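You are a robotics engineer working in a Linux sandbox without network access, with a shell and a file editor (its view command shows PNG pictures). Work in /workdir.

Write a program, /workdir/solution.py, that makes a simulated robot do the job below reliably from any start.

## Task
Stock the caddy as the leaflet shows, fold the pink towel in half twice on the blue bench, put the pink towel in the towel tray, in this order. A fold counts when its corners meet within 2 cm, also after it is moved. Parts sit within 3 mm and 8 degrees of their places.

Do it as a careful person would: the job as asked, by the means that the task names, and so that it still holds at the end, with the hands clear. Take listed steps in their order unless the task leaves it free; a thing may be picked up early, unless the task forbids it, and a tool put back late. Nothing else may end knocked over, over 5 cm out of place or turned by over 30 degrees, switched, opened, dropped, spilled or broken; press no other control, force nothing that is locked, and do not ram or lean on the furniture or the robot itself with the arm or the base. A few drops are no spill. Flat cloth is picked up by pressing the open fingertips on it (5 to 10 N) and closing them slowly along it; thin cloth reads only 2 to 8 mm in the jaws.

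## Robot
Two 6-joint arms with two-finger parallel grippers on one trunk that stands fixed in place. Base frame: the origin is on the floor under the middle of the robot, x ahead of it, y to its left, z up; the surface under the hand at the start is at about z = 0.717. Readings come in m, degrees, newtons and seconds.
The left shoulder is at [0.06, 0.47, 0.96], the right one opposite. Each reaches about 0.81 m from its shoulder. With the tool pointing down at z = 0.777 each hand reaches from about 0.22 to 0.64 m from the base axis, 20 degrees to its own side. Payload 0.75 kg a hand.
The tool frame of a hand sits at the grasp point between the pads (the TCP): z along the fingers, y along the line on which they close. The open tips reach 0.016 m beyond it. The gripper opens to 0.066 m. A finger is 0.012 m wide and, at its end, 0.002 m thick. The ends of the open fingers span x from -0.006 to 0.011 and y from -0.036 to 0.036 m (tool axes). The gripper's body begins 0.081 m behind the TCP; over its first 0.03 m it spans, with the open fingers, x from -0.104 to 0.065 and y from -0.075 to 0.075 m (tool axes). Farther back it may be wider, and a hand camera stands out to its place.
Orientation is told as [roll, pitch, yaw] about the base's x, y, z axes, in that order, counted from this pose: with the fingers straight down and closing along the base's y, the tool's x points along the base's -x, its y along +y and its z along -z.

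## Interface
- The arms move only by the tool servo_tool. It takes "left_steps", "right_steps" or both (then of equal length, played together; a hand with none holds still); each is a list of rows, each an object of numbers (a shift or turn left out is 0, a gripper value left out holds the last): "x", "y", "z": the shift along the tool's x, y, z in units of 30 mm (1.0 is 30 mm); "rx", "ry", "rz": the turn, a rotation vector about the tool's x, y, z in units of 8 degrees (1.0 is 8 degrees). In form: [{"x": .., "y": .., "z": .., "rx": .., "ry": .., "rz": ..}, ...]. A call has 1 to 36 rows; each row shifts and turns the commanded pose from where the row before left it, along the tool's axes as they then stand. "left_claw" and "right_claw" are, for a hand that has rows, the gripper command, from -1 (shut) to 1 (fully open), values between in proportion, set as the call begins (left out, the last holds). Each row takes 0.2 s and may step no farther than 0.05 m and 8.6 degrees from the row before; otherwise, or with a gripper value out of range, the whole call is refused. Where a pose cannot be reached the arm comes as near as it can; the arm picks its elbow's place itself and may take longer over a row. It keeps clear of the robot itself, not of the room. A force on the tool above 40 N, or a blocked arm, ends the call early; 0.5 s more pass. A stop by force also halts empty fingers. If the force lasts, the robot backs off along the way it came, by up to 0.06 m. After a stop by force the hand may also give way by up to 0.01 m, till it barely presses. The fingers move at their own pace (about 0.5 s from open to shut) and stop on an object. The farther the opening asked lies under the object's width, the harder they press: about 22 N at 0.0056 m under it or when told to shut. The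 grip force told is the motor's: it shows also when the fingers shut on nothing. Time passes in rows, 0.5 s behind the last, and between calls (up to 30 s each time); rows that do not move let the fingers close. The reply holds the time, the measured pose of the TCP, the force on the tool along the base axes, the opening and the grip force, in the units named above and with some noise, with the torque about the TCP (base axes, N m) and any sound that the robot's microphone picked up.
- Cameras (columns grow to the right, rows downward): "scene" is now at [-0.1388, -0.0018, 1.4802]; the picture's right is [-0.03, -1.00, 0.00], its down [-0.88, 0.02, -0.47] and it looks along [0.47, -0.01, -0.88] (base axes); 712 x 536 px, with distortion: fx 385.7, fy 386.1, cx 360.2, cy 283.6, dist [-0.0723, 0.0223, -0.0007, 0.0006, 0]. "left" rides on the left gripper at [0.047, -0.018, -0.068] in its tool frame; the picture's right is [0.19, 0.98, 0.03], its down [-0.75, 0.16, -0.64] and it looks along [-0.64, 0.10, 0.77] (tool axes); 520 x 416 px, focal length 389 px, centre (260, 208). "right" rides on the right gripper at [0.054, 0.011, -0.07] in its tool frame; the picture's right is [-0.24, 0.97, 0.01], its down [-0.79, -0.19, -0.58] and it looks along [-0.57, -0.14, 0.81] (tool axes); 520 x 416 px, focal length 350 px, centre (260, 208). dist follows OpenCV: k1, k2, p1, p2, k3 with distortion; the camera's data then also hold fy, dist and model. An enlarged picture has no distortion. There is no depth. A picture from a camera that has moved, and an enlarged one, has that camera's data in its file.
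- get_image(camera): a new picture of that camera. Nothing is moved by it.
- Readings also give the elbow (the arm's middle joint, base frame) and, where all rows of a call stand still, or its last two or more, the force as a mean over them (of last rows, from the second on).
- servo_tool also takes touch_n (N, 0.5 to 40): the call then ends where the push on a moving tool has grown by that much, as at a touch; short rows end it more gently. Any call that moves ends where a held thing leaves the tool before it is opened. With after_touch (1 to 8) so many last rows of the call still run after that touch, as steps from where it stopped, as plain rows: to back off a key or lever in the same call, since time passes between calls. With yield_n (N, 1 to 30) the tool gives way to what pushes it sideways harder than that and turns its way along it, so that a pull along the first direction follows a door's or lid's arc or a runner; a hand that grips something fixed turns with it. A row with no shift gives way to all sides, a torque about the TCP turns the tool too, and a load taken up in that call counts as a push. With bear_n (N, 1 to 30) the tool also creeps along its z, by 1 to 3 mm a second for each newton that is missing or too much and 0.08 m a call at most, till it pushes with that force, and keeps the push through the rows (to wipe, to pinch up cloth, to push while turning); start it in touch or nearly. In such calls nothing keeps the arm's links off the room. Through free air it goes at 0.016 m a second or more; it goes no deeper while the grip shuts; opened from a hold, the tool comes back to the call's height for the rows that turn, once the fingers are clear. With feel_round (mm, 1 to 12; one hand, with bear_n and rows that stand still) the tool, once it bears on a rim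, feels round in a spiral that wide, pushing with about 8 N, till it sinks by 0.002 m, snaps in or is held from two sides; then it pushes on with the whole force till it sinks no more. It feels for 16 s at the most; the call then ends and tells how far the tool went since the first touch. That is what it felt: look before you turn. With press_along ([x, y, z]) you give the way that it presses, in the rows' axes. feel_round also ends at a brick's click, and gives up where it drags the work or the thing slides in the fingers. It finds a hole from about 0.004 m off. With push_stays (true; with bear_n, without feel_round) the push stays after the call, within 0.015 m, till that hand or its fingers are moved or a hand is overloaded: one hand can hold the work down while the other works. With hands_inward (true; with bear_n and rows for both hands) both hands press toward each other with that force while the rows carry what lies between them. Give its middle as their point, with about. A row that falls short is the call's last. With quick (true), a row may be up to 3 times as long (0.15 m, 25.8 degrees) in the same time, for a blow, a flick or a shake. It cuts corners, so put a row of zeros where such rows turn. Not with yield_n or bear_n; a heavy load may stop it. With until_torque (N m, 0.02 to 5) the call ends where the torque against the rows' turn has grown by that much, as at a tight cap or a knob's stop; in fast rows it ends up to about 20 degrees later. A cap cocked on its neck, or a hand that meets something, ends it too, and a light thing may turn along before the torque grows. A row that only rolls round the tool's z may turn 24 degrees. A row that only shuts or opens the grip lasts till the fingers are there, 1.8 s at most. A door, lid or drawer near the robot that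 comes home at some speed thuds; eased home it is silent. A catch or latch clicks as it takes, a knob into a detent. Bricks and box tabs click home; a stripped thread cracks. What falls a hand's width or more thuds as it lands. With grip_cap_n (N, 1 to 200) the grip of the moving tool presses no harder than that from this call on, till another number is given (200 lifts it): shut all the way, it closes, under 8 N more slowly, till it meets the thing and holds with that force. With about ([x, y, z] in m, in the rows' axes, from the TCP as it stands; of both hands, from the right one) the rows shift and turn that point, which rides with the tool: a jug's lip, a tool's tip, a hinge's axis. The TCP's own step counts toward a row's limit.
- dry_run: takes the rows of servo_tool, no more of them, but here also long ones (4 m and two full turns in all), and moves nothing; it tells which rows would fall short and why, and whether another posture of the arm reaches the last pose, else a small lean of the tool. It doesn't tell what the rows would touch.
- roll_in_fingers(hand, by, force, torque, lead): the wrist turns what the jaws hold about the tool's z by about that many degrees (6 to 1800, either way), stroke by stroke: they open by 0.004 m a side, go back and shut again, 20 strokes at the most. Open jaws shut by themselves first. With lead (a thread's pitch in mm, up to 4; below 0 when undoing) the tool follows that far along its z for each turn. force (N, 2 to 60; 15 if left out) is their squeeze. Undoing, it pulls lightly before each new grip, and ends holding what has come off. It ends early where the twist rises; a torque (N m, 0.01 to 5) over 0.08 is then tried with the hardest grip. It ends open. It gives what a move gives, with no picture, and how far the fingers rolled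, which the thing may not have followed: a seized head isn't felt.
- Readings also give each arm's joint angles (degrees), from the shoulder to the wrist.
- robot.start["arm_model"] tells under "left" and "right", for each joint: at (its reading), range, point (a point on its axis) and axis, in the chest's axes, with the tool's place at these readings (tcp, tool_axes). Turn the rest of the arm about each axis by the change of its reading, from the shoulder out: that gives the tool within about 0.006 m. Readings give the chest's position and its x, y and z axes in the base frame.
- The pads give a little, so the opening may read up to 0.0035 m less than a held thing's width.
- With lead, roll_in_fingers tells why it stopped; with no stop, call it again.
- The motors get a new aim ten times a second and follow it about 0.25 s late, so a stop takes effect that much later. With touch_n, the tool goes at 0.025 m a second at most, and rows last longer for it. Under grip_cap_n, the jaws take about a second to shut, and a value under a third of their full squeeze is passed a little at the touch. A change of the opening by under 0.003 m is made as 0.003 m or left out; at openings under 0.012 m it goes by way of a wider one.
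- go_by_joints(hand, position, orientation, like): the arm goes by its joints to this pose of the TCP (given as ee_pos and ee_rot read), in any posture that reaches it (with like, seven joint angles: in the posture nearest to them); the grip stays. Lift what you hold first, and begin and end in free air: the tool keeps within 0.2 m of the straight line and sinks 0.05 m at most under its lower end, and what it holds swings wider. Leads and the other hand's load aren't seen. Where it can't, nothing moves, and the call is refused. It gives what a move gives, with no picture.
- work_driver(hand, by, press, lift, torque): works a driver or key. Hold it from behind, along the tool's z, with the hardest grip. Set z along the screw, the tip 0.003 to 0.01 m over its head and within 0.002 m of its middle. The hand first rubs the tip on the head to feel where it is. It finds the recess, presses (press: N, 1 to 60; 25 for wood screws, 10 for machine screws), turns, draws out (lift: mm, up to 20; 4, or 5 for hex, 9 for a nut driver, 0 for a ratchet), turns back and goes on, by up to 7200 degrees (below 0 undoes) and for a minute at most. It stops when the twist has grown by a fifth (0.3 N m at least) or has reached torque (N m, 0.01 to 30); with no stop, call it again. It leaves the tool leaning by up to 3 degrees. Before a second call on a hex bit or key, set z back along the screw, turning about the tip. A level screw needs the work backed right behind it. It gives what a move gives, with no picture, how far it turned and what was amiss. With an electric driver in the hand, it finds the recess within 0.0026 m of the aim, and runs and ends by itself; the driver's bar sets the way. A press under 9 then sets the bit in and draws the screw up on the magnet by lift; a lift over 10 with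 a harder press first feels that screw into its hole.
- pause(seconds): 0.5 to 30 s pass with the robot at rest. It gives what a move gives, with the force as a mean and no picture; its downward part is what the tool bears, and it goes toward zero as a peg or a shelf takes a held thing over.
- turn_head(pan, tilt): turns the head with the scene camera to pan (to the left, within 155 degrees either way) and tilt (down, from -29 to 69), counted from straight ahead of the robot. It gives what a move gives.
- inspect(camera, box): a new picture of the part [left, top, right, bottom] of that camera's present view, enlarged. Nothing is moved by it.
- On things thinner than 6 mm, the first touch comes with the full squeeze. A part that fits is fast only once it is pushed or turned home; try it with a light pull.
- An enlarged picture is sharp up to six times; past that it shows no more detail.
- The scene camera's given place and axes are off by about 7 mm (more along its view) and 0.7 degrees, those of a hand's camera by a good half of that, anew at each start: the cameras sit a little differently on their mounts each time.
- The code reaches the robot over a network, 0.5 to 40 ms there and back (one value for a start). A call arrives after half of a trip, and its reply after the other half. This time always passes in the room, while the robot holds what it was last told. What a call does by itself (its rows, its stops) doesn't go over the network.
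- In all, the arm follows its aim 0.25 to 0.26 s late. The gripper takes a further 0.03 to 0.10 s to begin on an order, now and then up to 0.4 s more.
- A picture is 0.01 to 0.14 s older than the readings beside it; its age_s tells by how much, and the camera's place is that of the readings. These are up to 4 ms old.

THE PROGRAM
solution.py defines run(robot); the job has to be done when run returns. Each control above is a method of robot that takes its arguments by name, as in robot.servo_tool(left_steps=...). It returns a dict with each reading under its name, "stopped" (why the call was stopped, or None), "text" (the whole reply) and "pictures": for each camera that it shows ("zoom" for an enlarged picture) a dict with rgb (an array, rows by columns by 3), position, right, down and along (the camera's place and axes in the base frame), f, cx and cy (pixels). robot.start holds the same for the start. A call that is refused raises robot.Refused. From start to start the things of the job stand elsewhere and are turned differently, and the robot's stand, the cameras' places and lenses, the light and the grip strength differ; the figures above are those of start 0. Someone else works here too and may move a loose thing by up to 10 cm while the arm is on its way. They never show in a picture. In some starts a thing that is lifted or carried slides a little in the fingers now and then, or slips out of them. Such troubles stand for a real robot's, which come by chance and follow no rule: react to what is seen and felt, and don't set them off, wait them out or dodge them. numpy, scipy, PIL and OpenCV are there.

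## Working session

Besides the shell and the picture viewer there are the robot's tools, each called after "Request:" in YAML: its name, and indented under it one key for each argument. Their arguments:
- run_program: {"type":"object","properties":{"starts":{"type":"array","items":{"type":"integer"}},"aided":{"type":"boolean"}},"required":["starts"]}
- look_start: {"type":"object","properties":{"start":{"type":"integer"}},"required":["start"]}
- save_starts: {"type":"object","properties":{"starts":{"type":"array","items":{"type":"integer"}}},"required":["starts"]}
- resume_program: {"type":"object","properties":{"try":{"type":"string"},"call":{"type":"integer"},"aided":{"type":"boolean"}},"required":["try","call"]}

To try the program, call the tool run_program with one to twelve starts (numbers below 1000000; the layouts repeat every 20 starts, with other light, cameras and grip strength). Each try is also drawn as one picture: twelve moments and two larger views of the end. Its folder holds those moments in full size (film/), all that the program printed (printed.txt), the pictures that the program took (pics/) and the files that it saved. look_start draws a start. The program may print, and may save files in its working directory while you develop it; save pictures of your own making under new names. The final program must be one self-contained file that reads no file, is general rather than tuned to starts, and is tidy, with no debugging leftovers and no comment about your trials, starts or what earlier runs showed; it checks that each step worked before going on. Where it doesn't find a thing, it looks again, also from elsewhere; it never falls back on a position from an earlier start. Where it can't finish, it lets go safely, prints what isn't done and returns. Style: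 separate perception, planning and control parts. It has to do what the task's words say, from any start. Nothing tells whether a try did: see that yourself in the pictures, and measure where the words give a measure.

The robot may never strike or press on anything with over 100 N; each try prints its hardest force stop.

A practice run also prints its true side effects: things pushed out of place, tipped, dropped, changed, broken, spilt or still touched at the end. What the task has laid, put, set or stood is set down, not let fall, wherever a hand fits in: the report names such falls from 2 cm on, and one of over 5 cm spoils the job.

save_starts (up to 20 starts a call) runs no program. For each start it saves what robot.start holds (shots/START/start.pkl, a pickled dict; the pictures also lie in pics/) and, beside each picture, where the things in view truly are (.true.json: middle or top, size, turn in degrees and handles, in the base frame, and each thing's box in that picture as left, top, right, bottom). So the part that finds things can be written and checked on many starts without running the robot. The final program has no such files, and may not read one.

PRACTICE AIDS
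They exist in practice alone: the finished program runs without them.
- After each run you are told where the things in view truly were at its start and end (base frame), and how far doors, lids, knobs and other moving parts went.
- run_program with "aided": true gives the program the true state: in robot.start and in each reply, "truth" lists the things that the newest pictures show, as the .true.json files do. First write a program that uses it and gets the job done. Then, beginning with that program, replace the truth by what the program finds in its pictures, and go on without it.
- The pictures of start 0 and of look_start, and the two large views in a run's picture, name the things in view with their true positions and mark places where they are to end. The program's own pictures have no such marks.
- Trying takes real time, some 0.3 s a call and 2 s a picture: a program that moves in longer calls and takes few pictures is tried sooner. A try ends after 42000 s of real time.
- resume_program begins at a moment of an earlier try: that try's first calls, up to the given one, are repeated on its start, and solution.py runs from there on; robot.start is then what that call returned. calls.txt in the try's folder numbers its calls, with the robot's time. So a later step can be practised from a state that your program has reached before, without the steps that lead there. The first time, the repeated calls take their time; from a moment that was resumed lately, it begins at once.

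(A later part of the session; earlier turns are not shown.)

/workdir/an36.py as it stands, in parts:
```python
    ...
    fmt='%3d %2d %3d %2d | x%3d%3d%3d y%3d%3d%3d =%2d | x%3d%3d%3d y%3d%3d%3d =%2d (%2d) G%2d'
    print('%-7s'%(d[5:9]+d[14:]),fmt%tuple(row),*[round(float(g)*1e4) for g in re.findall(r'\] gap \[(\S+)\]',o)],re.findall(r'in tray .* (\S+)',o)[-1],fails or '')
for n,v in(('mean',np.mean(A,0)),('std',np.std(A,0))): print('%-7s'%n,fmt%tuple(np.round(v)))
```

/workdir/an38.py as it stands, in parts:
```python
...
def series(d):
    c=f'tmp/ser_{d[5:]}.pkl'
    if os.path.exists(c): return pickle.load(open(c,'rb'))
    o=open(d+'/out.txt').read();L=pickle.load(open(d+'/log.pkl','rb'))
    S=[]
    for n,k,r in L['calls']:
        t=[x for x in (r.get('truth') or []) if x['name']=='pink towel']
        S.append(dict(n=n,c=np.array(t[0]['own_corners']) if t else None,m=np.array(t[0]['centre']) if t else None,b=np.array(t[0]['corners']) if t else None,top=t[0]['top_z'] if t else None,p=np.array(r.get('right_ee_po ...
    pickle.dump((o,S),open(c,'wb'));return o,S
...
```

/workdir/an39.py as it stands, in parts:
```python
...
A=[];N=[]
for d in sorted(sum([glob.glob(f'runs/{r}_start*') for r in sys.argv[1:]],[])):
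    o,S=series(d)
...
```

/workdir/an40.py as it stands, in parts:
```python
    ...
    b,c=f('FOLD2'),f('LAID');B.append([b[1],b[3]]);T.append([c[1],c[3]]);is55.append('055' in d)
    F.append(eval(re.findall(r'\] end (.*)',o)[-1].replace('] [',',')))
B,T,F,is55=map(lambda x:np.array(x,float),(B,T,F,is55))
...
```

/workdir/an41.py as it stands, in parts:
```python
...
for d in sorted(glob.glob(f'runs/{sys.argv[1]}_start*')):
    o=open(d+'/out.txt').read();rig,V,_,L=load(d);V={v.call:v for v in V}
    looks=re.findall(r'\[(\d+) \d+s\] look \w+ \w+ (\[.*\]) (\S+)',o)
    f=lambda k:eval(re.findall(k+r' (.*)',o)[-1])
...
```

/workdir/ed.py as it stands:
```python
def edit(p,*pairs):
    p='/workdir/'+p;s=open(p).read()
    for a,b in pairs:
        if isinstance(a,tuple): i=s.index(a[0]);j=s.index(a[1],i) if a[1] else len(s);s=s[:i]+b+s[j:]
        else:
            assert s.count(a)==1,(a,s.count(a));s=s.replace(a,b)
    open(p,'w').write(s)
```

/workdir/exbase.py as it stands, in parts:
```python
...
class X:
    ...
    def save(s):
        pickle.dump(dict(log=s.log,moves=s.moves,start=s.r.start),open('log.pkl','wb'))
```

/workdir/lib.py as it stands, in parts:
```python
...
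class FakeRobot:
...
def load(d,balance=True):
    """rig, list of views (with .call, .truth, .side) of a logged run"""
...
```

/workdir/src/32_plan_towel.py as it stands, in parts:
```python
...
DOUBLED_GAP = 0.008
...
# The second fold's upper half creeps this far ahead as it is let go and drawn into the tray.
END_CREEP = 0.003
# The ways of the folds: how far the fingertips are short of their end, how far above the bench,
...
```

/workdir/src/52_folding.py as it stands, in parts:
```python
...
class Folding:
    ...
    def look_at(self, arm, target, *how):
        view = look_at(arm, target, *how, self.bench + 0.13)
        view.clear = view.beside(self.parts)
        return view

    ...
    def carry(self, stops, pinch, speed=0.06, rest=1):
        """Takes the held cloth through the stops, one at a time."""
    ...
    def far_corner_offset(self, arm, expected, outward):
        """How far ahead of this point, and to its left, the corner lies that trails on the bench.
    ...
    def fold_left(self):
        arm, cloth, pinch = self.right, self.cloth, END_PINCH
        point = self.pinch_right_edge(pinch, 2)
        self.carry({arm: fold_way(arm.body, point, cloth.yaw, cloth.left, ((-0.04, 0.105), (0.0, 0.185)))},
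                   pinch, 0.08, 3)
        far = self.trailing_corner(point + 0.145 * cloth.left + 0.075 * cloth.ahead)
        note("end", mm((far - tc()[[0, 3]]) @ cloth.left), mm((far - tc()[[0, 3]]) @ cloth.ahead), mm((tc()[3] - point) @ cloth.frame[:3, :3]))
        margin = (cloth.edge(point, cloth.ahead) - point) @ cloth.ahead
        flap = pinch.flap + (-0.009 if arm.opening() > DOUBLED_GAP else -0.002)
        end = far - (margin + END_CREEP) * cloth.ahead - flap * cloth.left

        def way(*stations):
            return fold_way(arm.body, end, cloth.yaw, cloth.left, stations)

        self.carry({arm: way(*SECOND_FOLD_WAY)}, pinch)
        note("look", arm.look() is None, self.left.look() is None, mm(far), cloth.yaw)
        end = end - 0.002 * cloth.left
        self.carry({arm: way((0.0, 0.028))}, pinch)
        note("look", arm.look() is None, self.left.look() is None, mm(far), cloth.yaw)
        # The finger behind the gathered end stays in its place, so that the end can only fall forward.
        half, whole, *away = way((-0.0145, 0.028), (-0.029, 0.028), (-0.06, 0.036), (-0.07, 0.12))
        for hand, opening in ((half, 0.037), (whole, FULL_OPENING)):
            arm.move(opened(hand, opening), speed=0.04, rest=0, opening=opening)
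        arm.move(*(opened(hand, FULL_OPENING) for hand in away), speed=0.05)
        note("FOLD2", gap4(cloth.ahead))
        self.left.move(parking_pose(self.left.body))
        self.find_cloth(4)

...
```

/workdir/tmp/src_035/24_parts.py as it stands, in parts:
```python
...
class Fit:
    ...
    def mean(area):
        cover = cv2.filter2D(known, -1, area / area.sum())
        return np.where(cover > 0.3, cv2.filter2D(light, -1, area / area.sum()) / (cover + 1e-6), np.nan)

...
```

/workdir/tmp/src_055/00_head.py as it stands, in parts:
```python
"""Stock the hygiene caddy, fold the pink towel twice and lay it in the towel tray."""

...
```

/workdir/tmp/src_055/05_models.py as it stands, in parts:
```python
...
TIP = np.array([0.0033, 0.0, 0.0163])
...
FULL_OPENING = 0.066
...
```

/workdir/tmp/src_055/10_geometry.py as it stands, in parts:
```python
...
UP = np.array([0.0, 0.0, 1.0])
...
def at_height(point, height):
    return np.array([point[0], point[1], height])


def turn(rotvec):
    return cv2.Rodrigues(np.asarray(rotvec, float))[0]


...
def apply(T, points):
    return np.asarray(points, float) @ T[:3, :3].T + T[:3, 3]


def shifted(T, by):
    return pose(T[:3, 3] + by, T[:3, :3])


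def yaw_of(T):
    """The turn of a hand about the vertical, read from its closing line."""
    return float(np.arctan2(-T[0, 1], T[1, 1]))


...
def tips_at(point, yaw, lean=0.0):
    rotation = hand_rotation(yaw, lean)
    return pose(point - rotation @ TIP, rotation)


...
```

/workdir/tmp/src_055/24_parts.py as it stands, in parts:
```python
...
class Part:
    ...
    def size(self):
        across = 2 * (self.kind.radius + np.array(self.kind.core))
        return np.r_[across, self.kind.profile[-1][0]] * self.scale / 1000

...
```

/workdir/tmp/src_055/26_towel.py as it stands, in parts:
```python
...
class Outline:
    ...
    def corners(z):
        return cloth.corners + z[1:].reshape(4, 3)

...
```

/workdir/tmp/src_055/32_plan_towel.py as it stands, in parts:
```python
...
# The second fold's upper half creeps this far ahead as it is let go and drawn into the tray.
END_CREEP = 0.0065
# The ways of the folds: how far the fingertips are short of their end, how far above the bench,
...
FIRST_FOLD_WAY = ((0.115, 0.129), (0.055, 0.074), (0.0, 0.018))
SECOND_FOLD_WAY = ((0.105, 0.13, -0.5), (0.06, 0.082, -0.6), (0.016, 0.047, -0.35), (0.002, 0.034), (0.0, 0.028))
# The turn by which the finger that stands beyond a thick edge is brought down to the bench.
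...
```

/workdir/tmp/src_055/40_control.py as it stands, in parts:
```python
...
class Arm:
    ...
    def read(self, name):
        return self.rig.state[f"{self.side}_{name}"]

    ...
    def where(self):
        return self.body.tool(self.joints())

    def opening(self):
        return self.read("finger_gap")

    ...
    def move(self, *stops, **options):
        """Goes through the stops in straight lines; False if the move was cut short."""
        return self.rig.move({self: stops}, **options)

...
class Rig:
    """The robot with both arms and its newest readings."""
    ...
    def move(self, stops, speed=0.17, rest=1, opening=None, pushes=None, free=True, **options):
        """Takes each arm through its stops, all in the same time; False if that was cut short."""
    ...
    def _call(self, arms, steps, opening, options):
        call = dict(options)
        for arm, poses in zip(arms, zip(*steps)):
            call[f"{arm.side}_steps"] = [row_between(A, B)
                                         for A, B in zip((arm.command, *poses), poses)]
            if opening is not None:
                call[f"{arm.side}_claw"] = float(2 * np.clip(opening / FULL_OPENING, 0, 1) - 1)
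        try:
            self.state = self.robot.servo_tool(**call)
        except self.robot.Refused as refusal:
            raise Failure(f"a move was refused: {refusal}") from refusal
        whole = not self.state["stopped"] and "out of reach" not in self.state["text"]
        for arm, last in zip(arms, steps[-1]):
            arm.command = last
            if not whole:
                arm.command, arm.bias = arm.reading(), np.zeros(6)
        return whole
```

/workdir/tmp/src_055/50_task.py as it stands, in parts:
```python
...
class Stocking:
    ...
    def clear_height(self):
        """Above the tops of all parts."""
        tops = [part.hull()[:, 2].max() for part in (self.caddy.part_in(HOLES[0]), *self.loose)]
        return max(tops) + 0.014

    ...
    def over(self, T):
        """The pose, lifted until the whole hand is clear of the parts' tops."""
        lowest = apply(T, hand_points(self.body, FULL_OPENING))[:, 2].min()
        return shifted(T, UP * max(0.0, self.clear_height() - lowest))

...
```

```bash
cd /workdir && cat > an42.py <<'E'
# calibrated hand at the release of fold 2, against the outcome
import sys,re;from lib import *
from multiprocessing import Pool
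def one(d):
    o=open(d+'/out.txt').read()
    L=pickle.load(open(d+'/log.pkl','rb'));rig=Rig(FakeRobot(L['start']));K=L['keep'];rig.right.body.errors=K['right'];C=L['calls']
    n=lambda key:int(re.findall(r'\[(\d+) \d+s\] '+key,o)[-1]);f=lambda k:eval(re.findall(k+r' (.*)',o)[-1])
    b=n('FOLD2');cor=lambda k:np.array([t for t in C[k][2]['truth'] if t['name']=='pink towel'][0]['own_corners'])+K['off']
    def hand(k): rig.state=C[k][2];return rig.right.where()
    k=b-4
    while C[k][0]!='servo_tool': k-=1
    T=hand(k);M=turn(UP*yaw_of(T));O=at_height(cor(b-1)[3],K['bench']);tip=lambda k:(apply(hand(k),TIP)-O)@M*1e3
    F=eval(re.findall(r'\] end (.*)',o)[-1].replace('] [',','));B,E=f('FOLD2'),f('LAID')
    gap=float(re.findall(r'\] gap \[(\S+)\]',o)[0])*1e4
    return np.r_[int(d[5:8]),int(d[14:]),gap,F[3],F[1],tip(k),tip(b-3)[1],tip(b-2)[1],np.degrees(np.arcsin((T[:3,2]@M)[:2])),B[1],B[3],E[1],E[3]]
A=np.array(Pool(4).map(one,sorted(sum([glob.glob(f'runs/{r}_start*') for r in sys.argv[1:]],[]))));np.save('tmp/A42.npy',A)
for r in A[np.argsort(A[:,17]+A[:,16])]: print('%2d %2d g%3d far%3d%3d tip%4d%4d%3d open%4d%4d lean%3d%3d | x%3d%3d%3d y%3d%3d%3d | x%3d%3d%3d y%3d%3d%3d'%tuple(r.round()))
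E
python3 an42.py 053 055 056
```

```text
56 67 g 73 far  1  5 tip -70 -47 28 open -31 -17 lean  2  2 | x  0  0  0 y 10  1 -7 | x  1  4  8 y  5 -2-11
53 42 g118 far  2  2 tip -68 -41 27 open -26 -11 lean  0  0 | x  0  2 -1 y  7  5 -8 | x  3  8  6 y  6  2-11
56 81 g 68 far  8  7 tip -65 -51 28 open -36 -22 lean  0  0 | x  5  4  6 y 10  7-10 | x  6  8 12 y  5  6-11
56 91 g 66 far  1  8 tip -70 -48 26 open -32 -20 lean  3  8 | x -3  2  0 y  9  4 -6 | x -3  5  9 y  5  3-10
56 84 g117 far  2 14 tip -70 -35 28 open -22  -7 lean  0  0 | x  2  0  0 y 12  7 -3 | x  3  5  7 y  7  4 -9
56 62 g 66 far  3  9 tip -67 -50 27 open -34 -19 lean  0  0 | x  2 -7 -2 y 11 12 -8 | x  4 -1  2 y  6 10 -3
53 47 g120 far  5  9 tip -67 -35 28 open -19  -8 lean  4  5 | x  3  7  0 y 10  6 -1 | x  3  9  7 y  5  3 -5
56 68 g 66 far -1  4 tip -74 -52 27 open -38 -23 lean  7 13 | x -5 -2  2 y 10  9 -3 | x -3 -4  5 y  3  0-13
56 65 g125 far -5  8 tip -78 -40 28 open -23 -10 lean  2  2 | x -3-10-11 y  9  6  2 | x  1 -3 -2 y -3 -7-14
55 61 g115 far  5  4 tip -72 -38 28 open -25  -7 lean  0  0 | x  2 -5 -4 y  8 12 -3 | x  5 -2  0 y  3  7 -7
55 63 g 67 far  5 11 tip -69 -39 29 open -26 -10 lean  0  0 | x  4  0  0 y 12  7  3 | x  4  2  6 y  2  0 -6
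55 73 g 64 far  1 10 tip -70 -41 29 open -24 -11 lean  0  0 | x  0 -2 -1 y 10  8  2 | x -2 -2  6 y  6  6 -6
53 56 g 65 far  3 13 tip -69 -36 28 open -23  -7 lean  2  3 | x  4 10  2 y 13  6  5 | x  5  9  5 y  5 -1 -5
56 76 g 60 far  0 13 tip -69 -49 26 open -34 -18 lean  1  2 | x -3 -8 -2 y 13 15 -4 | x -2 -5  0 y  6  7 -8
56 80 g 66 far  0  7 tip -68 -62 29 open -45 -32 lean  2  2 | x -3 -7 -3 y 10 14 -3 | x -1 -2  3 y  6  9 -8
56 83 g 58 far  1  9 tip -68 -48 27 open -32 -17 lean  0  0 | x -1 -4  1 y 13 15 -2 | x  0  1  8 y  6  9 -9
53 43 g 69 far  4  9 tip -65 -47 28 open -33 -19 lean  0  0 | x -1  8  2 y 15 14 -1 | x -2  9 11 y  6  9 -9
53 44 g 66 far  3 14 tip -68 -37 28 open -23  -9 lean  0  0 | x  3  6 -4 y 13 12  2 | x  0  3 -2 y  6 10 -3
55 70 g 66 far  3  7 tip -74 -40 30 open -26 -13 lean  4  5 | x  1 -4 -7 y  9 12  2 | x  2 -1  1 y  4  2-11
56 78 g 66 far  2  7 tip -68 -47 27 open -33 -18 lean  4  8 | x -1 -8 -3 y 11 14  1 | x  0 -4  0 y  3  7 -5
56 97 g 59 far -2 10 tip -71 -51 27 open -34 -21 lean  6 10 | x -3 -4  2 y 15 12  5 | x  2  1  8 y  3 -2-13
55 75 g 70 far  6  8 tip -67 -43 30 open -32 -15 lean  2  3 | x  2 -3  2 y 12 15  3 | x  3  1  7 y  5  8 -8
53 49 g 76 far -2  7 tip -78 -43 28 open -30 -14 lean 11 17 | x -2 -3 -9 y 11 16  2 | x -3 -1 -5 y -1  4 -9
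55 72 g 56 far -3  8 tip -77 -49 28 open -39 -23 lean  0  0 | x -8-17-14 y 12 17  3 | x -4-10 -5 y  7 14 -2
55 66 g125 far -3 11 tip -81 -33 27 open -17  -3 lean  0  0 | x -3-13-15 y 13 14  6 | x -1 -8 -6 y  8  8 -1
53 59 g 67 far  4 12 tip -66 -38 28 open -24  -9 lean  6  7 | x  2  6  0 y 17 15  5 | x  5 13  9 y 10  7 -5
53 45 g 73 far -3 13 tip -75 -37 28 open -23 -10 lean  2  2 | x -2 -3-14 y 14 14  8 | x  4  7 -1 y  3  3 -9
55 74 g 68 far -2 11 tip -78 -38 29 open -24  -8 lean  6  7 | x -3 -6-11 y 11 16  8 | x -1 -2 -2 y  6 11 -2
53 40 g 95 far  1 10 tip -70 -37 29 open -26  -9 lean  4  5 | x  1 -5 -4 y 13 16  8 | x  1 -4 -1 y  6 10  1
55 64 g 65 far  0  7 tip -76 -41 28 open -28 -14 lean  0  0 | x -1-15-12 y  9 21  6 | x -2-11 -7 y  4 22  8
53 48 g 67 far  1 12 tip -75 -37 28 open -21  -8 lean 11 18 | x  0  2 -6 y 12 17 12 | x  0  4  1 y  3  8 -3
55 71 g 70 far  5  9 tip -70 -41 29 open -26 -12 lean  3  8 | x  1 -5  0 y 13 23 11 | x -1 -8  0 y  9 23 11
55 77 g101 far  5  6 tip -70 -34 29 open -22  -7 lean  5  7 | x  2 -6 -2 y 10 24 11 | x  1 -7  1 y  4 20  5
55 60 g 65 far -4  9 tip -79 -42 30 open -27 -13 lean  3  5 | x -6-18-12 y 15 24 12 | x -3-12 -3 y  6 15 -2
```

```bash
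cd /workdir && cat > an43.py <<'E'
import numpy as np
A=np.load('tmp/A42.npy');np.set_printoptions(precision=2,suppress=True,linewidth=200)
run,st,gap,fx,fy,tx,ty,tz,o1,o2,lx,ly=A.T[:12];B=A[:,12:18].reshape(-1,2,3);T=A[:,18:24].reshape(-1,2,3)
def reg(n,y,**X):
    M=np.c_[tuple(x-np.mean(x) for x in X.values())+(np.ones(len(y)),)];k=np.linalg.lstsq(M,y,rcond=None)[0];r=y-M@k;s=r.std()*np.sqrt(len(y)/(len(y)-len(k)));e=s*np.sqrt(np.diag(np.linalg.inv(M.T@M)))
    print(n,' '.join('%s %.2f(%.2f)'%z for z in zip([*X,'mean'],k,e)),'res %.1f of %.1f'%(s,y.std()))
dbl=(gap>80)*1.;n56=(run==56)*1.;n53=(run==53)*1.
for n,y in(('y_it',B[:,1,1]),('y_ot',B[:,1,2]),('G',B[:,1,0]+B[:,1,1]-B[:,1,2]),('T y_it',T[:,1,1]),('T y_ot',T[:,1,2]),('x_it',B[:,0,1]),('x_ot',B[:,0,2]),('T x_ot',T[:,0,2])):
    reg(n,y,ty=ty,tx=tx,dbl=dbl,n56=n56,n53=n53,ly=ly)
reg('y_it',B[:,1,1],fy=fy,fx=fx,dbl=dbl,n56=n56,n53=n53,ly=ly);reg('y_ot',B[:,1,2],fy=fy,fx=fx,dbl=dbl,n56=n56,n53=n53,ly=ly);reg('x_ot',B[:,0,2],fx=fx,n56=n56,n53=n53);reg('fx',fx,xib=B[:,0,0],yib=B[:,1,0]);reg('fy',fy,xib=B[:,0,0],yib=B[:,1,0])
reg('G',B[:,1,0]+B[:,1,1]-B[:,1,2],dx=B[:,0,1]-B[:,0,2],n53=n53,dbl=dbl)
E
python3 an43.py
```

```text
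y_it ty -0.21(0.23) tx -0.08(0.24) dbl -0.16(2.63) n56 -8.20(2.83) n53 -4.28(2.51) ly 0.32(0.21) mean 12.65(0.86) res 5.0 of 5.6
y_ot ty 0.34(0.18) tx -0.22(0.20) dbl -2.69(2.12) n56 -5.40(2.28) n53 -2.72(2.02) ly 0.40(0.17) mean 1.71(0.70) res 4.1 of 5.9
G ty -0.44(0.20) tx 0.14(0.22) dbl -0.19(2.34) n56 -2.11(2.52) n53 -0.19(2.23) ly -0.11(0.18) mean 22.47(0.77) res 4.5 of 4.8
T y_it ty -0.22(0.28) tx 0.27(0.29) dbl 0.20(3.17) n56 -10.69(3.41) n53 -6.85(3.03) ly 0.11(0.25) mean 6.91(1.04) res 6.1 of 6.6
T y_ot ty 0.16(0.23) tx 0.22(0.25) dbl -0.41(2.66) n56 -7.46(2.86) n53 -5.42(2.54) ly 0.15(0.21) mean -5.68(0.87) res 5.1 of 5.7
x_it ty 0.46(0.17) tx 0.99(0.18) dbl -3.25(1.99) n56 3.84(2.14) n53 6.32(1.89) ly 0.19(0.16) mean -3.18(0.65) res 3.8 of 6.7
x_ot ty 0.09(0.11) tx 1.26(0.12) dbl 0.21(1.28) n56 1.18(1.38) n53 -2.69(1.22) ly 0.36(0.10) mean -3.53(0.42) res 2.5 of 5.5
T x_ot ty 0.09(0.16) tx 0.89(0.17) dbl -0.74(1.85) n56 2.40(1.99) n53 -0.43(1.77) ly 0.11(0.15) mean 2.59(0.61) res 3.5 of 5.1
y_it fy 0.25(0.33) fx -0.18(0.29) dbl -1.10(2.17) n56 -6.96(2.06) n53 -5.21(2.33) ly 0.34(0.20) mean 12.65(0.86) res 5.0 of 5.6
y_ot fy 0.85(0.21) fx -0.38(0.19) dbl 1.35(1.40) n56 -9.18(1.33) n53 -4.97(1.50) ly 0.54(0.13) mean 1.71(0.55) res 3.2 of 5.9
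x_ot fx 1.35(0.16) n56 6.40(1.20) n53 2.53(1.25) mean -3.53(0.50) res 2.9 of 5.5
fx xib 0.88(0.10) yib -0.06(0.14) mean 1.35(0.30) res 1.8 of 3.1
fy xib 0.20(0.12) yib 0.91(0.17) mean 8.91(0.37) res 2.1 of 2.9
G dx -0.81(0.21) n53 5.71(2.38) dbl -3.28(1.61) mean 22.47(0.68) res 4.0 of 4.8
```

```bash
cd /workdir && for s in 80 81 62; do python3 an38.py 056_start$s | tail -n 12 | head -n 10 | awk -F'|' '{print substr($1,1,3) $4 "|" $7}' | grep -v None; done
```

```text
106   2  -18   0 | h  -67 -121  99 0.0066
107   2  -18   0 | h  -65  -81  65 0.0066
108   2  -17   0 | h  -63  -72  52 0.0066
109   2  -17   0 | h  -64  -71  46 0.0066
112   0   -8   0 | h  -64  -63  47 0.0066
115   0   -1   0 | h  -66  -48  48 0.0367
108   1   -8   0 | h  -65 -108  98 0.0068
109   1   -8   0 | h  -62  -70  64 0.0068
110   1   -8   0 | h  -62  -59  52 0.0066
111   1   -8   0 | h  -63  -58  45 0.0066
114   0    0   0 | h  -62  -50  45 0.0066
117   0    0   0 | h  -63  -35  45 0.0367
123   2   -8   0 | h  -64 -104  97 0.0066
124   2   -8   0 | h  -63  -66  64 0.0066
125   2   -8   0 | h  -61  -56  50 0.0066
126   2   -8   0 | h  -63  -55  43 0.0066
129   0    0   0 | h  -63  -46  43 0.0066
132   0    0   0 | h  -65  -31  44 0.0367
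```

```bash
cd /workdir && cp tmp/src_055/*.py src/ && cat > /tmp/e.py <<'E'
from ed import edit
edit('src/32_plan_towel.py',('END_CREEP = 0.0065','END_CREEP = 0.003'),('(0.016, 0.047, -0.35)','(0.013, 0.047, -0.35)'))
edit('src/52_folding.py',("(-0.009 if arm.opening() > DOUBLED_GAP else -0.002)","(-0.002 if arm.opening() > DOUBLED_GAP else 0.0045)"))
E
PYTHONPATH=. python3 /tmp/e.py; cat src/00_head.py src/22_calib.py
```

```text
"""Stock the hygiene caddy, fold the pink towel twice and lay it in the towel tray."""

from collections import Counter
from contextlib import suppress
from copy import copy
from dataclasses import dataclass, replace
from functools import cached_property, lru_cache
from itertools import combinations, product

import cv2
import numpy as np
from scipy import ndimage
from scipy.optimize import least_squares
from scipy.spatial.transform import Rotation



class Failure(Exception):
    """A step of the job could not be done."""

# ======================================================================
# Perception: the caddy, and the arms' calibration
# ======================================================================

@dataclass
class Caddy:
    frame: np.ndarray
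    scale: float

    @property
    def top(self):
        return self.frame[2, 3]

    @property
    def board_height(self):
        return self.top - CADDY_SIZE[2] * self.scale

    def point(self, local):
        return apply(self.frame, np.asarray(local) * self.scale)

    def hull(self):
        return self.point(np.array(list(product((-0.5, 0.5), (-0.5, 0.5), (-1, 0)))) * CADDY_SIZE)

    def distance_to(self, points):
        """How far points are from the caddy and the board; over them, a few millimetres count as more."""
        local = apply(inverse(self.frame), points)
        beside = (np.abs(local[..., :2]) - CADDY_SIZE[:2] * self.scale / 2).max(-1)
        return np.minimum(np.maximum(beside, 2 * local[..., 2]), 3 * (points[..., 2] - self.board_height))

    def seat(self, hole):
        """The frame of a part that stands in this hole."""
        return pose(self.point([hole[1], hole[2], -HOLE_DEPTH]), self.frame[:3, :3])

    def part_in(self, hole):
        return Part(KINDS[hole[0]], self.scale, self.seat(hole), seated=True)


def ring_strength(hsv, colour):
    return hue_match(hsv, HUES[colour][0], 1.2 * HUES[colour][1]) * hsv[..., 1] * hsv[..., 2]


def ring_candidates(view, grid, cell, scale):
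    """For each ring of the caddy, the likeliest places on a level grid, as complex numbers."""
    hsv = to_hsv(sample(view.rgb, view.project(grid)))
    steps = np.arange(-22, 23) * cell
    distance = np.hypot(*np.meshgrid(steps, steps))
    found = []
    for colour, _, _, radius in RINGS:
        band = np.exp(-((distance - radius * scale) / 0.003) ** 2)
        hole = 1.0 * (distance < 0.7 * radius * scale)
        around = np.exp(-((distance - radius * scale - 0.007) / 0.002) ** 2)
        template = band / band.sum() - 0.7 * hole / hole.sum() - 0.4 * around / around.sum()
        score = cv2.filter2D(ring_strength(hsv, colour), -1, template)
        found.append([complex(*grid[p][:2]) for p in peaks(score, 9, 0.008, 5)])
    return found


def match_rings(candidates, scale):
    """The largest set of candidates that lie to each other as the caddy's rings do."""
    model = (RING_CENTRES[:, 0] + 1j * RING_CENTRES[:, 1]) * scale
    best, best_score = {}, 0.0
    for i, j in combinations(range(len(RINGS)), 2):
        for a, b in product(candidates[i], candidates[j]):
            factor = (a - b) / (model[i] - model[j])
            if not 0.75 < abs(factor) < 1.3:
                continue
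            matched, score = {}, 0.0
            for n, places in enumerate(candidates):
                misses = [abs(a + factor * (model[n] - model[i]) - p) for p in places]
                if misses and min(misses) < 0.012:
                    matched[n] = places[int(np.argmin(misses))]
                    score += 1 - min(misses) / 0.024
            if score > best_score:
                best, best_score = matched, score
    return best


def trace_rings(view, camera, scale, span):
    """Points on the rings (caddy frame), the pixels they show at, and the normals there.

    The camera is given in the caddy's frame; span is the search width in millimetres."""
    outward, steps = circle(40), np.arange(-span - 3, span + 3.01, 0.2)
    aisle = np.array([[[-0.006, y, 0.0] for y in np.linspace(-0.05, 0.05, 20)]]) * scale
    slate = unit(np.median(sample(view.rgb, view.project(aisle, camera))[0], 0) + 1)
    traced, r = [], np.arange(len(outward))
    for colour, x, y, radius in RINGS:
        points = ([x, y, 0.0] + radius * outward) * scale
        pixels, normals = view.across(points, np.cross(UP, outward), camera)
        per_mm = np.abs(((view.project(points + 1e-3 * outward, camera) - pixels) * normals).sum(1))
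        per_mm = np.hypot(per_mm, BLUR_ALLOWANCE)
        lines = pixels[:, None] + (normals * per_mm[:, None])[:, None] * steps[:, None]
        rgb = sample(view.rgb, lines)
        strength = ring_strength(to_hsv(rgb), colour)
        strong = strength.max(1) >= 0.5 * strength.max()
        paint = np.median(rgb[r, strength.argmax(1)][strong], 0)
        contrast = paint - (paint @ slate) * slate
        share = rgb @ (contrast / (contrast @ contrast + 1e-6))
        ridge = ndimage.gaussian_filter1d(share, 5, axis=1)
        at = ridge[:, 15:-15].argmax(1) + 15
        good = ((ridge[r, at] > 0.45) & (strength[r, at] > 0.06)
                & (np.abs(share[r, at - 14]) < 0.4) & (np.abs(share[r, at + 14]) < 0.4)
                & (rgb.max(2).min(1) > 0))
        offset = (steps[0] + 0.2 * summit(ridge, at)) * per_mm
        traced.append((points[good], (pixels + normals * offset[:, None])[good], normals[good]))
    return [np.concatenate(part) for part in zip(*traced)]


def find_caddy(view, height, scale=1.0):
    """The caddy as this one view places it, or None."""
    ahead = view.on_level(view.centre * [1.0, 0.7], height)
    matched = match_rings(ring_candidates(view, plane_grid(pose(ahead), 0.36, 0.36, 0.002),
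                                          0.002, scale), scale)
    if len(matched) < 4:
        return None
    model = RING_CENTRES[list(matched)] * scale
    places = np.array(list(matched.values()))
    flat = model[:, 0] + 1j * model[:, 1]
    rotation = turn(UP * np.angle(np.vdot(flat - flat.mean(), places - places.mean())))
    seen = np.stack([places.real, places.imag, np.full(len(places), height)], -1)
    camera = inverse(pose(seen.mean(0) - rotation @ model.mean(0), rotation)) @ view.camera
    pixels = view.project(seen)
    camera = camera @ twist(least_squares(
        lambda z: np.r_[(view.project(model, camera @ twist(z)) - pixels).ravel() / 2,
                        z[:3] / 0.03, z[3:] / 0.08], np.zeros(6), loss="soft_l1").x)
    for span in (6, 3, 2):
        points, pixels, normals = trace_rings(view, camera, scale, span)
        if len(points) < 70:
            return None
        fit = least_squares(
            lambda z: ((view.project(points, camera @ twist(z)) - pixels) * normals).sum(1),
            np.zeros(6), loss="cauchy", f_scale=0.5)
        camera = camera @ twist(fit.x)
    if np.sum(np.abs(fit.fun) < 0.4) < 110:
        return None
    return Caddy(view.camera @ inverse(camera), scale)


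def board_balance(view, caddy):
    """The gains for red, green and blue that make the board before the caddy grey."""
    pixels = view.project(caddy.point(plane_grid(pose([-0.15, 0, -CADDY_SIZE[2]]), 0.08, 0.09, 0.005)))
    bare = sample(view.clear * (view.hsv[..., 1] < 0.3), pixels) > 0.99
    return BOARD_GREY / np.median(sample(view.rgb, pixels)[bare], 0) if bare.sum() > 50 else 1.0


def levelled(caddy):
    return Caddy(pose(caddy.frame[:3, 3], turn(UP * bearing(caddy.frame[:3, 0]))), caddy.scale)


def trace_fingers(views):
    """Points on the open fingers' outline (tool frame), their pixels and the normals there.

    The fingers are what stays dark in all of these views."""
    view = views[0]
    light = np.sort([v.rgb.max(2) for v in views], 0)[-2:].mean(0)
    points, tangents = [], []
    for side, (a, b) in product((-1, 1), FINGER_OUTLINE):
        a, b = ((np.array(p) + [0, view.opening / 2, 0]) * [1, side, 1] for p in (a, b))
        points.append(a + np.linspace(0.12, 0.88, 14)[:, None] * (b - a))
        tangents.append(np.tile(side * unit(b - a), (14, 1)))
    points, tangents = np.concatenate(points), np.concatenate(tangents)
    change = np.zeros(6)
    for span in (45, 24, 12, 6, 3):
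        pixels, normals = view.across(points, tangents, view.body.told_mount @ twist(change))
        steps = np.arange(-span, span + 0.01, 0.25)
        values = sample(light, pixels[:, None] + normals[:, None] * steps[:, None])
        if span > 6:
            values = np.minimum(values, 0.7 * np.percentile(light, 70))
        rise = ndimage.gaussian_filter1d(values, 4, axis=1, order=1)
        rise[ndimage.minimum_filter1d(values, 25, axis=1) == 0] = 0
        good = rise.max(1) > 1.0
        pixels = pixels + normals * (steps[0] + 0.25 * summit(rise, rise.argmax(1)))[:, None]
        edges = points[good], pixels[good], normals[good]
        change = least_squares(
            lambda z: np.r_[finger_misfit(view, edges, view.body.told_mount @ twist(z)),
                            z / MOUNT_SPREAD * span / 6],
            change, loss="cauchy", f_scale=span / 6, x_scale=MOUNT_SPREAD).x
    return edges


def finger_misfit(view, edges, mount):
    points, pixels, normals = edges
    return ((view.project(points, mount) - pixels) * normals).sum(1)


def calibrate(body, views, sightings, landmarks, spread, further=lambda z: []):
    """Fits an arm's joint offsets and camera mount, together with the landmarks it saw.

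    sightings: (view, landmark numbers, pixels, their uncertainty). landmarks(z) gives the
    landmarks' places for unknowns z, which are expected within spread of zero and should keep
    further(z) small. Returns z and a miss that few exceed, in units of the uncertainty."""
    edges = trace_fingers(views)
    prior = np.r_[JOINT_SPREAD, MOUNT_SPREAD, spread]

    def misses(z):
        mount, places = body.mount(z[:12]), landmarks(z[12:])
        return np.concatenate([
            (view.project(places[which], body.tool(view.joints, z[:12]) @ mount) - pixels).ravel()
            / noise for view, which, pixels, noise in sightings])

    z = np.r_[body.errors, np.zeros(len(spread))]
    for loss in ("soft_l1", "cauchy"):
        z = least_squares(
            lambda z: np.r_[misses(z), finger_misfit(views[0], edges, body.mount(z[:12])) / 0.4,
                            further(z[12:]), z / prior], z, loss=loss, f_scale=3.0, x_scale=prior).x
    body.errors = z[:12]
    for view in views:
        view.place()
    return z[12:], float(np.percentile(np.abs(misses(z)), 75))


def calibrate_on_caddy(body, views, found, guess, parts=()):
    """Calibrates an arm on the caddy and on the parts that stand beside it on the board.

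    found pairs views with the pixels of the rings' centres in them."""
    guess = levelled(guess)
    sightings = [(view, np.arange(len(RINGS)), pixels, 0.6) for view, pixels in found]
    for (number, part), view in product(enumerate(parts), views):
        seen = fit_part(part, [view], standing_freedom(part.kind), without(parts, part))
        if seen.share > 0.6 and seen.agreeing > 40:
            sightings.append((view, [len(RINGS) + number], view.project(seen.part.heart), 0.4))

    def caddy_for(z):
        return Caddy(guess.frame @ pose(z[:3], turn(UP * z[3])), guess.scale * (1 + z[4]))

    def landmarks(z):
        caddy = caddy_for(z)
        hearts = [Part(part.kind, caddy.scale, pose([*(part.foot[:2] + by), caddy.board_height])).heart
                  for part, by in zip(parts, z[5:].reshape(-1, 2))]
        return np.vstack([caddy.point(RING_CENTRES), *hearts])

    z, miss = calibrate(body, views, sightings, landmarks,
                        [0.1, 0.1, 0.05, 0.3, 0.08] + [0.05, 0.05] * len(parts))
    return caddy_for(z), miss
```

```bash
cd /workdir && cat src/30_plan.py
```

```text
# ======================================================================
# Planning: where to look from
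# ======================================================================

def viewpoint(body, target, distance, yaw, lean, roll=0.0):
    """The hand pose (angles in degrees) whose camera sees the target between the fingertips."""
    rotation = hand_rotation(*np.radians([yaw, lean])) @ turn([np.radians(roll), 0.0, 0.0])
    eye = body.mount()[:3, 3]
    return pose(target - rotation @ (eye + distance * unit(TIP - eye)), rotation)


def within_reach(body, T):
    """The pose, or the nearest to it on the way to an easy one that the arm does reach."""
    shoulder = body.chain.shoulder
    outward = bearing(T[:3, 3] - shoulder)
    easy = pose([*(shoulder + 0.35 * heading(outward))[:2], min(T[2, 3], shoulder[2] + 0.05)],
                hand_rotation(outward))
    for share in np.linspace(0, 1, 21):
        if body.reaches(between(T, easy, share), 0.03):
            return between(T, easy, share)
    return easy


def drawn_back(T):
    """A pose from which the camera has in view what lies under the fingers at this one."""
    return shifted(T, -0.035 * heading(yaw_of(T)))


def parking_pose(body):
    """High beside the own shoulder, clear of the work and of the other arm."""
    shoulder = body.chain.shoulder
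    return pose(shoulder + [0.25, 0.06 * np.sign(shoulder[1]), 0.06], hand_rotation(0.0))


# ======================================================================
# Planning: how to take a part and how to set it in
# ======================================================================

# The gap between a finger and the part before the grip and after it.
TAKING_PLAY, RELEASE_PLAY = 0.006, 0.003
AMPLE_ROOM = 0.012
WIDEST_GRIP = 0.056
# A part that leans by less than this is handled as a standing one.
UPRIGHT = np.radians(14)
CARRY_CLEARANCE = 0.012


@dataclass
class Transfer:
    """The hand's pose where it takes a part, and the frame in which the part is to end."""
    take: np.ndarray = None
    goal: np.ndarray = None
    merit: float = -1.0


def hand_points(body, opening):
    """Points on the fingers' edges, on the gripper's body and round the camera, in the tool frame."""
    def box(low, high):
        return np.array(list(product(*np.linspace(low, high, 4).T[:2], (low[2], high[2]))))

    points = [box(*corners) for corners in GRIPPER_BOXES]
    points.append(apply(body.mount(), box((-0.023, -0.023, -0.025), (0.023, 0.023, 0.004))))
    for side in (-1, 1):
        sections = finger_corners(opening, side).reshape(-1, 2, 2, 3)
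        across = np.linspace(sections[:, 0], sections[:, 1], 4, axis=1)
        points += [np.linspace(a, b, n) for a, b, n in zip(across, across[1:], (11, 3, 2))]
    return np.concatenate([p.reshape(-1, 3) for p in points])


def opening_for(part, hand, play):
    return min(part.width(hand) + 2 * play, FULL_OPENING)


def hand_on(part, yaw, lean):
    """The hand's pose with its fingertips on a part's sides."""
    point = apply(part.frame, UP * part.kind.grip_height * part.scale / 1000)
    if part.tilt > np.radians(70):
        point = part.middle + (point - part.middle) @ heading(yaw) * heading(yaw) / 2 - 0.003 * UP
    return tips_at(point, yaw, lean)


def grips(part):
    """Lists of hand poses; all poses of a list leave the part sitting alike in the fingers."""
    axes = part.frame[:3, :3].T
    if part.tilt < UPRIGHT:
        groups = ([bearing(axis) + np.array([0, np.pi]) for axis in axes[:2]] if any(part.kind.core)
                  else [np.radians(np.arange(-150, 151, 10))])
        return [[hand_on(part, yaw, lean) for yaw in yaws]
                for yaws, lean in product(groups, np.radians([0, 8, 16, 24, 32]))]
    if not any(part.kind.core):
        axes = [UP, unit(np.cross(UP, axes[2])), axes[2]]
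    return [[hand_on(part, bearing(axis) + quarter, lean)]
            for axis, width in zip(axes, part.size) if abs(axis[2]) < 0.35 and width < WIDEST_GRIP
            for quarter, lean in product((np.pi / 2, -np.pi / 2), np.radians([-45, -35, -18, 0, 18, 35, 45]))]


def roomiest(body, hands, opening, things):
    """The merits and numbers of the hand poses in reach, first those that leave the things most room."""
    spares = np.array([body.chain.spare_reach(hand) for hand in hands])
    twists = np.abs([yaw_of(hand) - bearing(hand[:3, 3] - body.chain.shoulder) for hand in hands])
    shape = hand_points(body, opening)
    points = np.array([apply(hand, shape) for hand in hands])
    low = points[..., 2] < max(thing.hull()[:, 2].max() for thing in things) + AMPLE_ROOM
    room = np.full(low.shape, AMPLE_ROOM)
    room[low] = np.min([thing.distance_to(points[low]) for thing in things], 0)
    merits = np.minimum(room.min(1), AMPLE_ROOM) - 0.002 * twists - 0.15 * np.maximum(0.055 - spares, 0)
    return [(merits[n], n) for n in np.argsort(-merits) if spares[n] > 0.032 and twists[n] < 2.3]


def takes(body, part, things):
    """For each way of holding a part the merit and pose of the best grip, the best first."""
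    found = []
    for hands in grips(part):
        for merit, n in roomiest(body, hands, opening_for(part, hands[0], TAKING_PLAY), things):
            if body.passes(plumb(hands[n]), hands[n]):
                found.append((merit - 0.006 * np.arccos(-hands[n][2, 2] * 0.9999), hands[n]))
                break
    return sorted(found, key=lambda take: -take[0])


def plan_transfer(body, part, goals, things):
    """The best way to bring a part into any of these frames."""
    best = Transfer()
    for taking, take in takes(body, part, things):
        puts = [goal @ inverse(part.frame) @ take for goal in goals]
        if taking < best.merit - 0.002 or puts[0][2, 2] > -np.cos(np.radians(59)):
            continue
        for putting, n in roomiest(body, puts, opening_for(part, take, RELEASE_PLAY), things)[:20]:
            merit = 0.8 * min(taking, putting) + 0.2 * max(taking, putting)
            if merit > best.merit and body.passes(take, puts[n]):
                best = Transfer(take, goals[n], merit)
    return best


def spun(frame, about, count):
    """The frame, turned in so many equal steps about the vertical through a point."""
    return [pose(about, turn(UP * 2 * np.pi * n / count)) @ pose(-about) @ frame for n in range(count)]


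def plan_seating(body, part, caddy, hole, others):
    seat = caddy.seat(hole)
    return plan_transfer(body, part, spun(seat, seat[:3, 3], 2 if any(part.kind.core) else 36), [caddy, *others])


def free_spots(part, caddy, others, count):
    """Places on the board that are far from the other parts and near to this one."""
    spots = caddy.point(plane_grid(pose([-0.17, 0, -CADDY_SIZE[2]]), 0.06, 0.08, 0.02)).reshape(-1, 3)
    room = np.min([np.full(len(spots), 0.06)]
                  + [other.distance_to(spots + 0.01 * UP) for other in others], 0)
    return spots[np.argsort(0.08 * np.linalg.norm(spots - part.middle, axis=1) - room)[:count]]


def plan_standing(body, part, caddy, others):
    """How to stand a part up on a free place of the board."""
    goals = [goal for spot in free_spots(part, caddy, others, 6) for goal in spun(pose(spot), spot, 18)]
    return plan_transfer(body, part, goals, [caddy, *others])


def plan_righting(body, part, caddy, others):
    """How to stand a fallen part up or, where it lies too ill for that, to lay it better."""
    best = plan_standing(body, part, caddy, others)
    if best.merit > -0.002:
        return best
    for spot in free_spots(part, caddy, others, 3):
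        for goal in spun(part.resting_at(spot).frame, spot, 8):
            if all(other.distance_to(part.at(goal).hull()).min() > 0.006 for other in others):
                first = plan_transfer(body, part, [goal], [caddy, *others])
                merit = min(first.merit, plan_standing(body, part.at(goal), caddy, others).merit - 0.002)
                if merit > best.merit:
                    best = replace(first, merit=merit)
    return best


def plan_step(body, caddy, holes, loose, seated):
    """Of one step of the leaflet, the part and hole to do first: (merit, part, hole)."""
    choices = [(-np.inf if holes else AMPLE_ROOM, None, None)]
    for hole, part in product(holes, loose):
        if part.kind.colour == hole[0]:
            rest = without(loose, part)
            now = plan_seating(body, part, caddy, hole, rest + seated).merit
            later = plan_step(body, caddy, without(holes, hole), rest, seated + [caddy.part_in(hole)])[0]
            way = flat_distance(part.foot, caddy.part_in(hole).foot)
            choices.append((min(now, max(later, -1.0)) + 0.01 * now - 0.003 * way * len(holes), part, hole))
    return max(choices, key=lambda choice: choice[0])


# ======================================================================
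# Planning: a low way for a carried part, so that it would not fall far
# ======================================================================

class Terrain:
    """The heights of the board, the caddy and the parts, each widened by a margin."""
    CELL = 0.002

    def __init__(self, caddy, parts):
        self.middle = caddy.frame[:2, 3]
        heights = np.full((600, 600), caddy.board_height, np.float32)
        for hull in sorted((thing.hull() for thing in (caddy, *parts)), key=lambda hull: hull[:, 2].max()):
            cv2.fillConvexPoly(heights, cv2.convexHull(np.int32(self.cells(hull).round())), hull[:, 2].max())
        self.heights = cv2.dilate(heights, cv2.getStructuringElement(cv2.MORPH_ELLIPSE, (7, 7)))

    def cells(self, points):
        return (points[..., :2] - self.middle) / self.CELL + 300

    def lift(self, points):
        """By how much each cloud of points has to be raised to rest on the terrain."""
        return (pick(self.heights, self.cells(points)) - points[..., 2]).max(-1)


def cheapest_route(cost, start, end):
    """The cells along the cheapest way through a grid."""
    steps = [step for step in product((-1, 0, 1), repeat=2) if any(step)]
    cost = np.pad(cost, (0, 1), constant_values=np.inf)
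    total = np.full(cost.shape, np.inf)
    total[end] = 0.0
    for _, step in product(range(len(cost)), steps):
        total = np.minimum(total, np.roll(total, step, (0, 1)) + cost * np.hypot(*step))
    route = [start]
    while route[-1] != end:
        route.append(min((tuple(np.add(route[-1], step)) for step in steps), key=total.__getitem__))
    return tuple(np.transpose(route))


def carry_way(body, held, start, end, caddy, others):
    """Hand poses from over the start to over the end that keep a held part just clear of all things."""
    terrain = Terrain(caddy, others)
    shape = np.vstack([hand_points(body, held.width(np.eye(4)))[1::2], held.hull()[::3], held.foot])
    a, b = apply(start, held.middle), apply(end, held.middle)

    def rotations(shares):
        return np.array([between(start, end, share)[:3, :3] for share in shares])

    def clouds(turns):
        return (shape - held.middle) @ turns.transpose(0, 2, 1)

    local = plane_grid(pose([-0.11, -0.04, 0]), 0.2, 0.2, 0.006)
    grid = caddy.point(local)
    behind, ahead = (np.linalg.norm((grid - point)[..., :2], axis=-1) for point in (a, b))
    stage = np.round(8 * behind / (behind + ahead + 1e-6)).astype(int)
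    rise = terrain.lift(grid[..., None, :] + clouds(rotations(np.linspace(0, 1, 9)))[stage])
    off_board = (np.abs(local[..., 1]) > CADDY_SIZE[1] / 2 - 0.02) | (local[..., 0] < 0.02 - BOARD_FRONT)
    cost = 1 + ((rise - rise.min()) / 0.01) ** 2 + 8 * off_board
    route = cheapest_route(cost + ndimage.gaussian_filter(cost, 1.0),
                           *(np.unravel_index(d.argmin(), d.shape) for d in (behind, ahead)))
    places = np.vstack([a, ndimage.gaussian_filter1d(grid[route], 1.0, axis=0, mode="nearest")[1:-1], b])
    shares = np.linspace(0, 1, max(len(places) // 2, 10))
    places = np.transpose([np.interp(shares, np.linspace(0, 1, len(places)), p) for p in places.T])
    turns = rotations(shares)
    heights = places[:, 2] + terrain.lift(places[:, None] + clouds(turns)) + CARRY_CLEARANCE
    return [pose(at_height(place, height) - rotation @ held.middle, rotation)
            for place, height, rotation in zip(places, ndimage.maximum_filter1d(heights, 3), turns)]
```

```bash
cd /workdir && sed -i 's/from functools import cached_property, lru_cache/from functools import lru_cache/' src/00_head.py && grep -n cached_property src/*.py; grep -nE '#|"""' src/24_parts.py | cut -c1-150 | sed -E 's/^[0-9]+: *//' ; python3 mkfinal.py; awk 'length>115{print NR": "$0}' solution.py
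```

```text
# ======================================================================
# Perception: the parts
# ======================================================================
# How far edges are sought in the rounds of a fit whose first guess is rough.
"""A part; its frame lies in the middle of its foot."""
"""The point on its axis that the edges seen from above fix best."""
"""The part's width along a hand's closing line."""
"""The part in this attitude, its middle where it is."""
"""The part with its middle over the point, and its lowest point level with it."""
"""Points round the part at each height of its profile, in its own frame."""
"""How far points are from the part's bounding prism; negative inside it."""
"""A part as fitted to pictures: how many edge points were sought and how many agree."""
"""Points round a core rectangle, or a core point, and the way outward from each."""
"""The direction in RGB along which a colour stands out."""
"""From zero to one: how much a pixel looks like a part of this colour."""
"""Points and tangents (part frame) where the part's colour would end, seen from this view."""
"""What each pixel should show: the part's paint, something else, or nothing certain."""
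"""The nearest pixels of an image; outside it, those of its border."""
"""The expected edges that nothing hides, with normals that point away from the paint."""
"""Edge points (part frame) found within span metres, their pixels and normals, and how
many were looked for."""
"""Moves a part onto its edges; freedom is the likely shift and turn along the axes (part frame)."""
"""A part (tool frame) as the shut jaws have squared it between them."""
"""Where a part sits in the fingers now (tool frame); it may have slid or swung in them."""
"""How strongly the views show the part's mark where it belongs."""
"""Fits a fallen part both ways round. If they look alike, its foot is the end nearer to the
place where it came down."""
"""From zero to one: how well the views show this hole's part seated in it."""
"""The caddy, moved a little onto the rings in this view; None if it is no longer there."""
"""Seeks parts of one kind in several views, apart from the parts that are known."""
# A clear edge of the paint is a step of about one in these.
"""The places where the views agree best on a blob of the paint."""
"""How clearly, and where near the spot, a part in this attitude rests on one of the levels."""
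"""Fits of parts that stand on the board."""
"""Fits of parts that stand, lean or lie on the bench, the board or the caddy."""
"""The wanted parts (a kind may be listed twice), as far as the views show them."""
unused ['__init__']
undefined set()
2442 lines; long: [1007, 1983, 2340, 2351, 2355]
1007:                 ndimage.gaussian_filter(sum(map(sample, images, pixels)), 0.3 * self.model.size[:2].mean() / self.CELL)
1983:         views = [look_at(self.arm, part.middle, 0.23, np.degrees(natural + turned), 0, 0, self.clear_height() + 0.03)
2340:         self.rig.move({arm: [tips_at(corners[arm] + 0.015 * ahead + 0.05 * side * cloth.left + UP * 0.13, yaws[arm])]
2351:         self.carry({arm: [shifted(hand, aside + 0.05 * ahead + UP * 0.1), shifted(hand, aside + 0.02 * ahead + UP * 0.21)]
2355:         offsets = {arm: self.far_corner_offset(arm, expected[arm], side * cloth.left) for arm, side in sides.items()}
```

```bash
cd /workdir && sed -n 1000,1012p solution.py; sed -n 1979,1987p solution.py
```

```text
        """The places where the views agree best on a blob of the paint."""
        grids = np.array([plane_grid(self.caddy.frame @ pose([-0.1, -0.06, z]), 0.26, 0.23, self.CELL)
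                          for z in np.arange(-0.015, 0.06, 0.012)])
        scores = []
        for grid in grids:
            pixels = [view.project(grid) for view in self.views]
            seen, paint = (
                ndimage.gaussian_filter(sum(map(sample, images, pixels)), 0.3 * self.model.size[:2].mean() / self.CELL)
                for images in (self.free, map(np.multiply, self.free, self.paints)))
            (xx, xy), (_, yy) = map(np.gradient, np.gradient(paint / (seen + 1e-6)))
            scores.append((-(xx + yy) / 2 - np.hypot((xx - yy) / 2, xy)) * np.clip(seen - 0.7, 0, 2))
        return [grids[p] for p in peaks(np.array(scores), (13, 9, 9), 0.002, count)]

    def examine(self, part):
        """Looks at a stray part from close by, from both of its ends and from a side."""
        natural = bearing(part.middle - self.body.chain.shoulder)
        turns = np.clip(wrap(bearing(part.frame[:3, 2]) - natural + np.array([0, np.pi])), -2.2, 2.2)
        views = [look_at(self.arm, part.middle, 0.23, np.degrees(natural + turned), 0, 0, self.clear_height() + 0.03)
                 for turned in np.linspace(*turns, 3)]
        self.loose.remove(part)
        fit = fit_either_way(part, views, self.parts(), self.last_foot)
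        if fit.share < 0.45:
```

```bash
cd /workdir && cat > /tmp/e.py <<'E'
from ed import edit
edit('src/24_parts.py',('''        scores = []
        for grid in grids:''','''        scores, blur = [], 0.3 * self.model.size[:2].mean() / self.CELL
        for grid in grids:'''),('''            seen, paint = (
                ndimage.gaussian_filter(sum(map(sample, images, pixels)), 0.3 * self.model.size[:2].mean() / self.CELL)
                for images in (self.free, map(np.multiply, self.free, self.paints)))''','''            seen, paint = (ndimage.gaussian_filter(sum(map(sample, images, pixels)), blur)
                           for images in (self.free, map(np.multiply, self.free, self.paints)))'''))
edit('src/50_task.py',('''        views = [look_at(self.arm, part.middle, 0.23, np.degrees(natural + turned), 0, 0, self.clear_height() + 0.03)
                 for turned in np.linspace(*turns, 3)]''','''        views = [look_at(self.arm, part.middle, 0.23, yaw, 0, 0, self.clear_height() + 0.03)
                 for yaw in np.degrees(natural + np.linspace(*turns, 3))]'''))
edit('src/52_folding.py',('''        self.rig.move({arm: [tips_at(corners[arm] + 0.015 * ahead + 0.05 * side * cloth.left + UP * 0.13, yaws[arm])]
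                       for arm, side in sides.items()}, rest=4, opening=FULL_OPENING)''','''        over = {arm: corners[arm] + 0.015 * ahead + 0.05 * side * cloth.left for arm, side in sides.items()}
        self.rig.move({arm: [tips_at(over[arm] + UP * 0.13, yaws[arm])] for arm in sides},
                      rest=4, opening=FULL_OPENING)'''),
('''        self.carry({arm: [shifted(hand, aside + 0.05 * ahead + UP * 0.1), shifted(hand, aside + 0.02 * ahead + UP * 0.21)]
                    for arm, hand in hands.items()}, pinch, 0.08, 3)''','''        lifts = aside + 0.05 * ahead + UP * 0.1, aside + 0.02 * ahead + UP * 0.21
        self.carry({arm: [shifted(hands[arm], lift) for lift in lifts] for arm in sides}, pinch, 0.08, 3)'''),
('''        offsets = {arm: self.far_corner_offset(arm, expected[arm], side * cloth.left) for arm, side in sides.items()}''','''        offsets = {arm: self.far_corner_offset(arm, expected[arm], side * cloth.left)
                   for arm, side in sides.items()}'''))
E
PYTHONPATH=. python3 /tmp/e.py; python3 mkfinal.py
```

```text
unused ['__init__']
undefined set()
2443 lines; long: []
```

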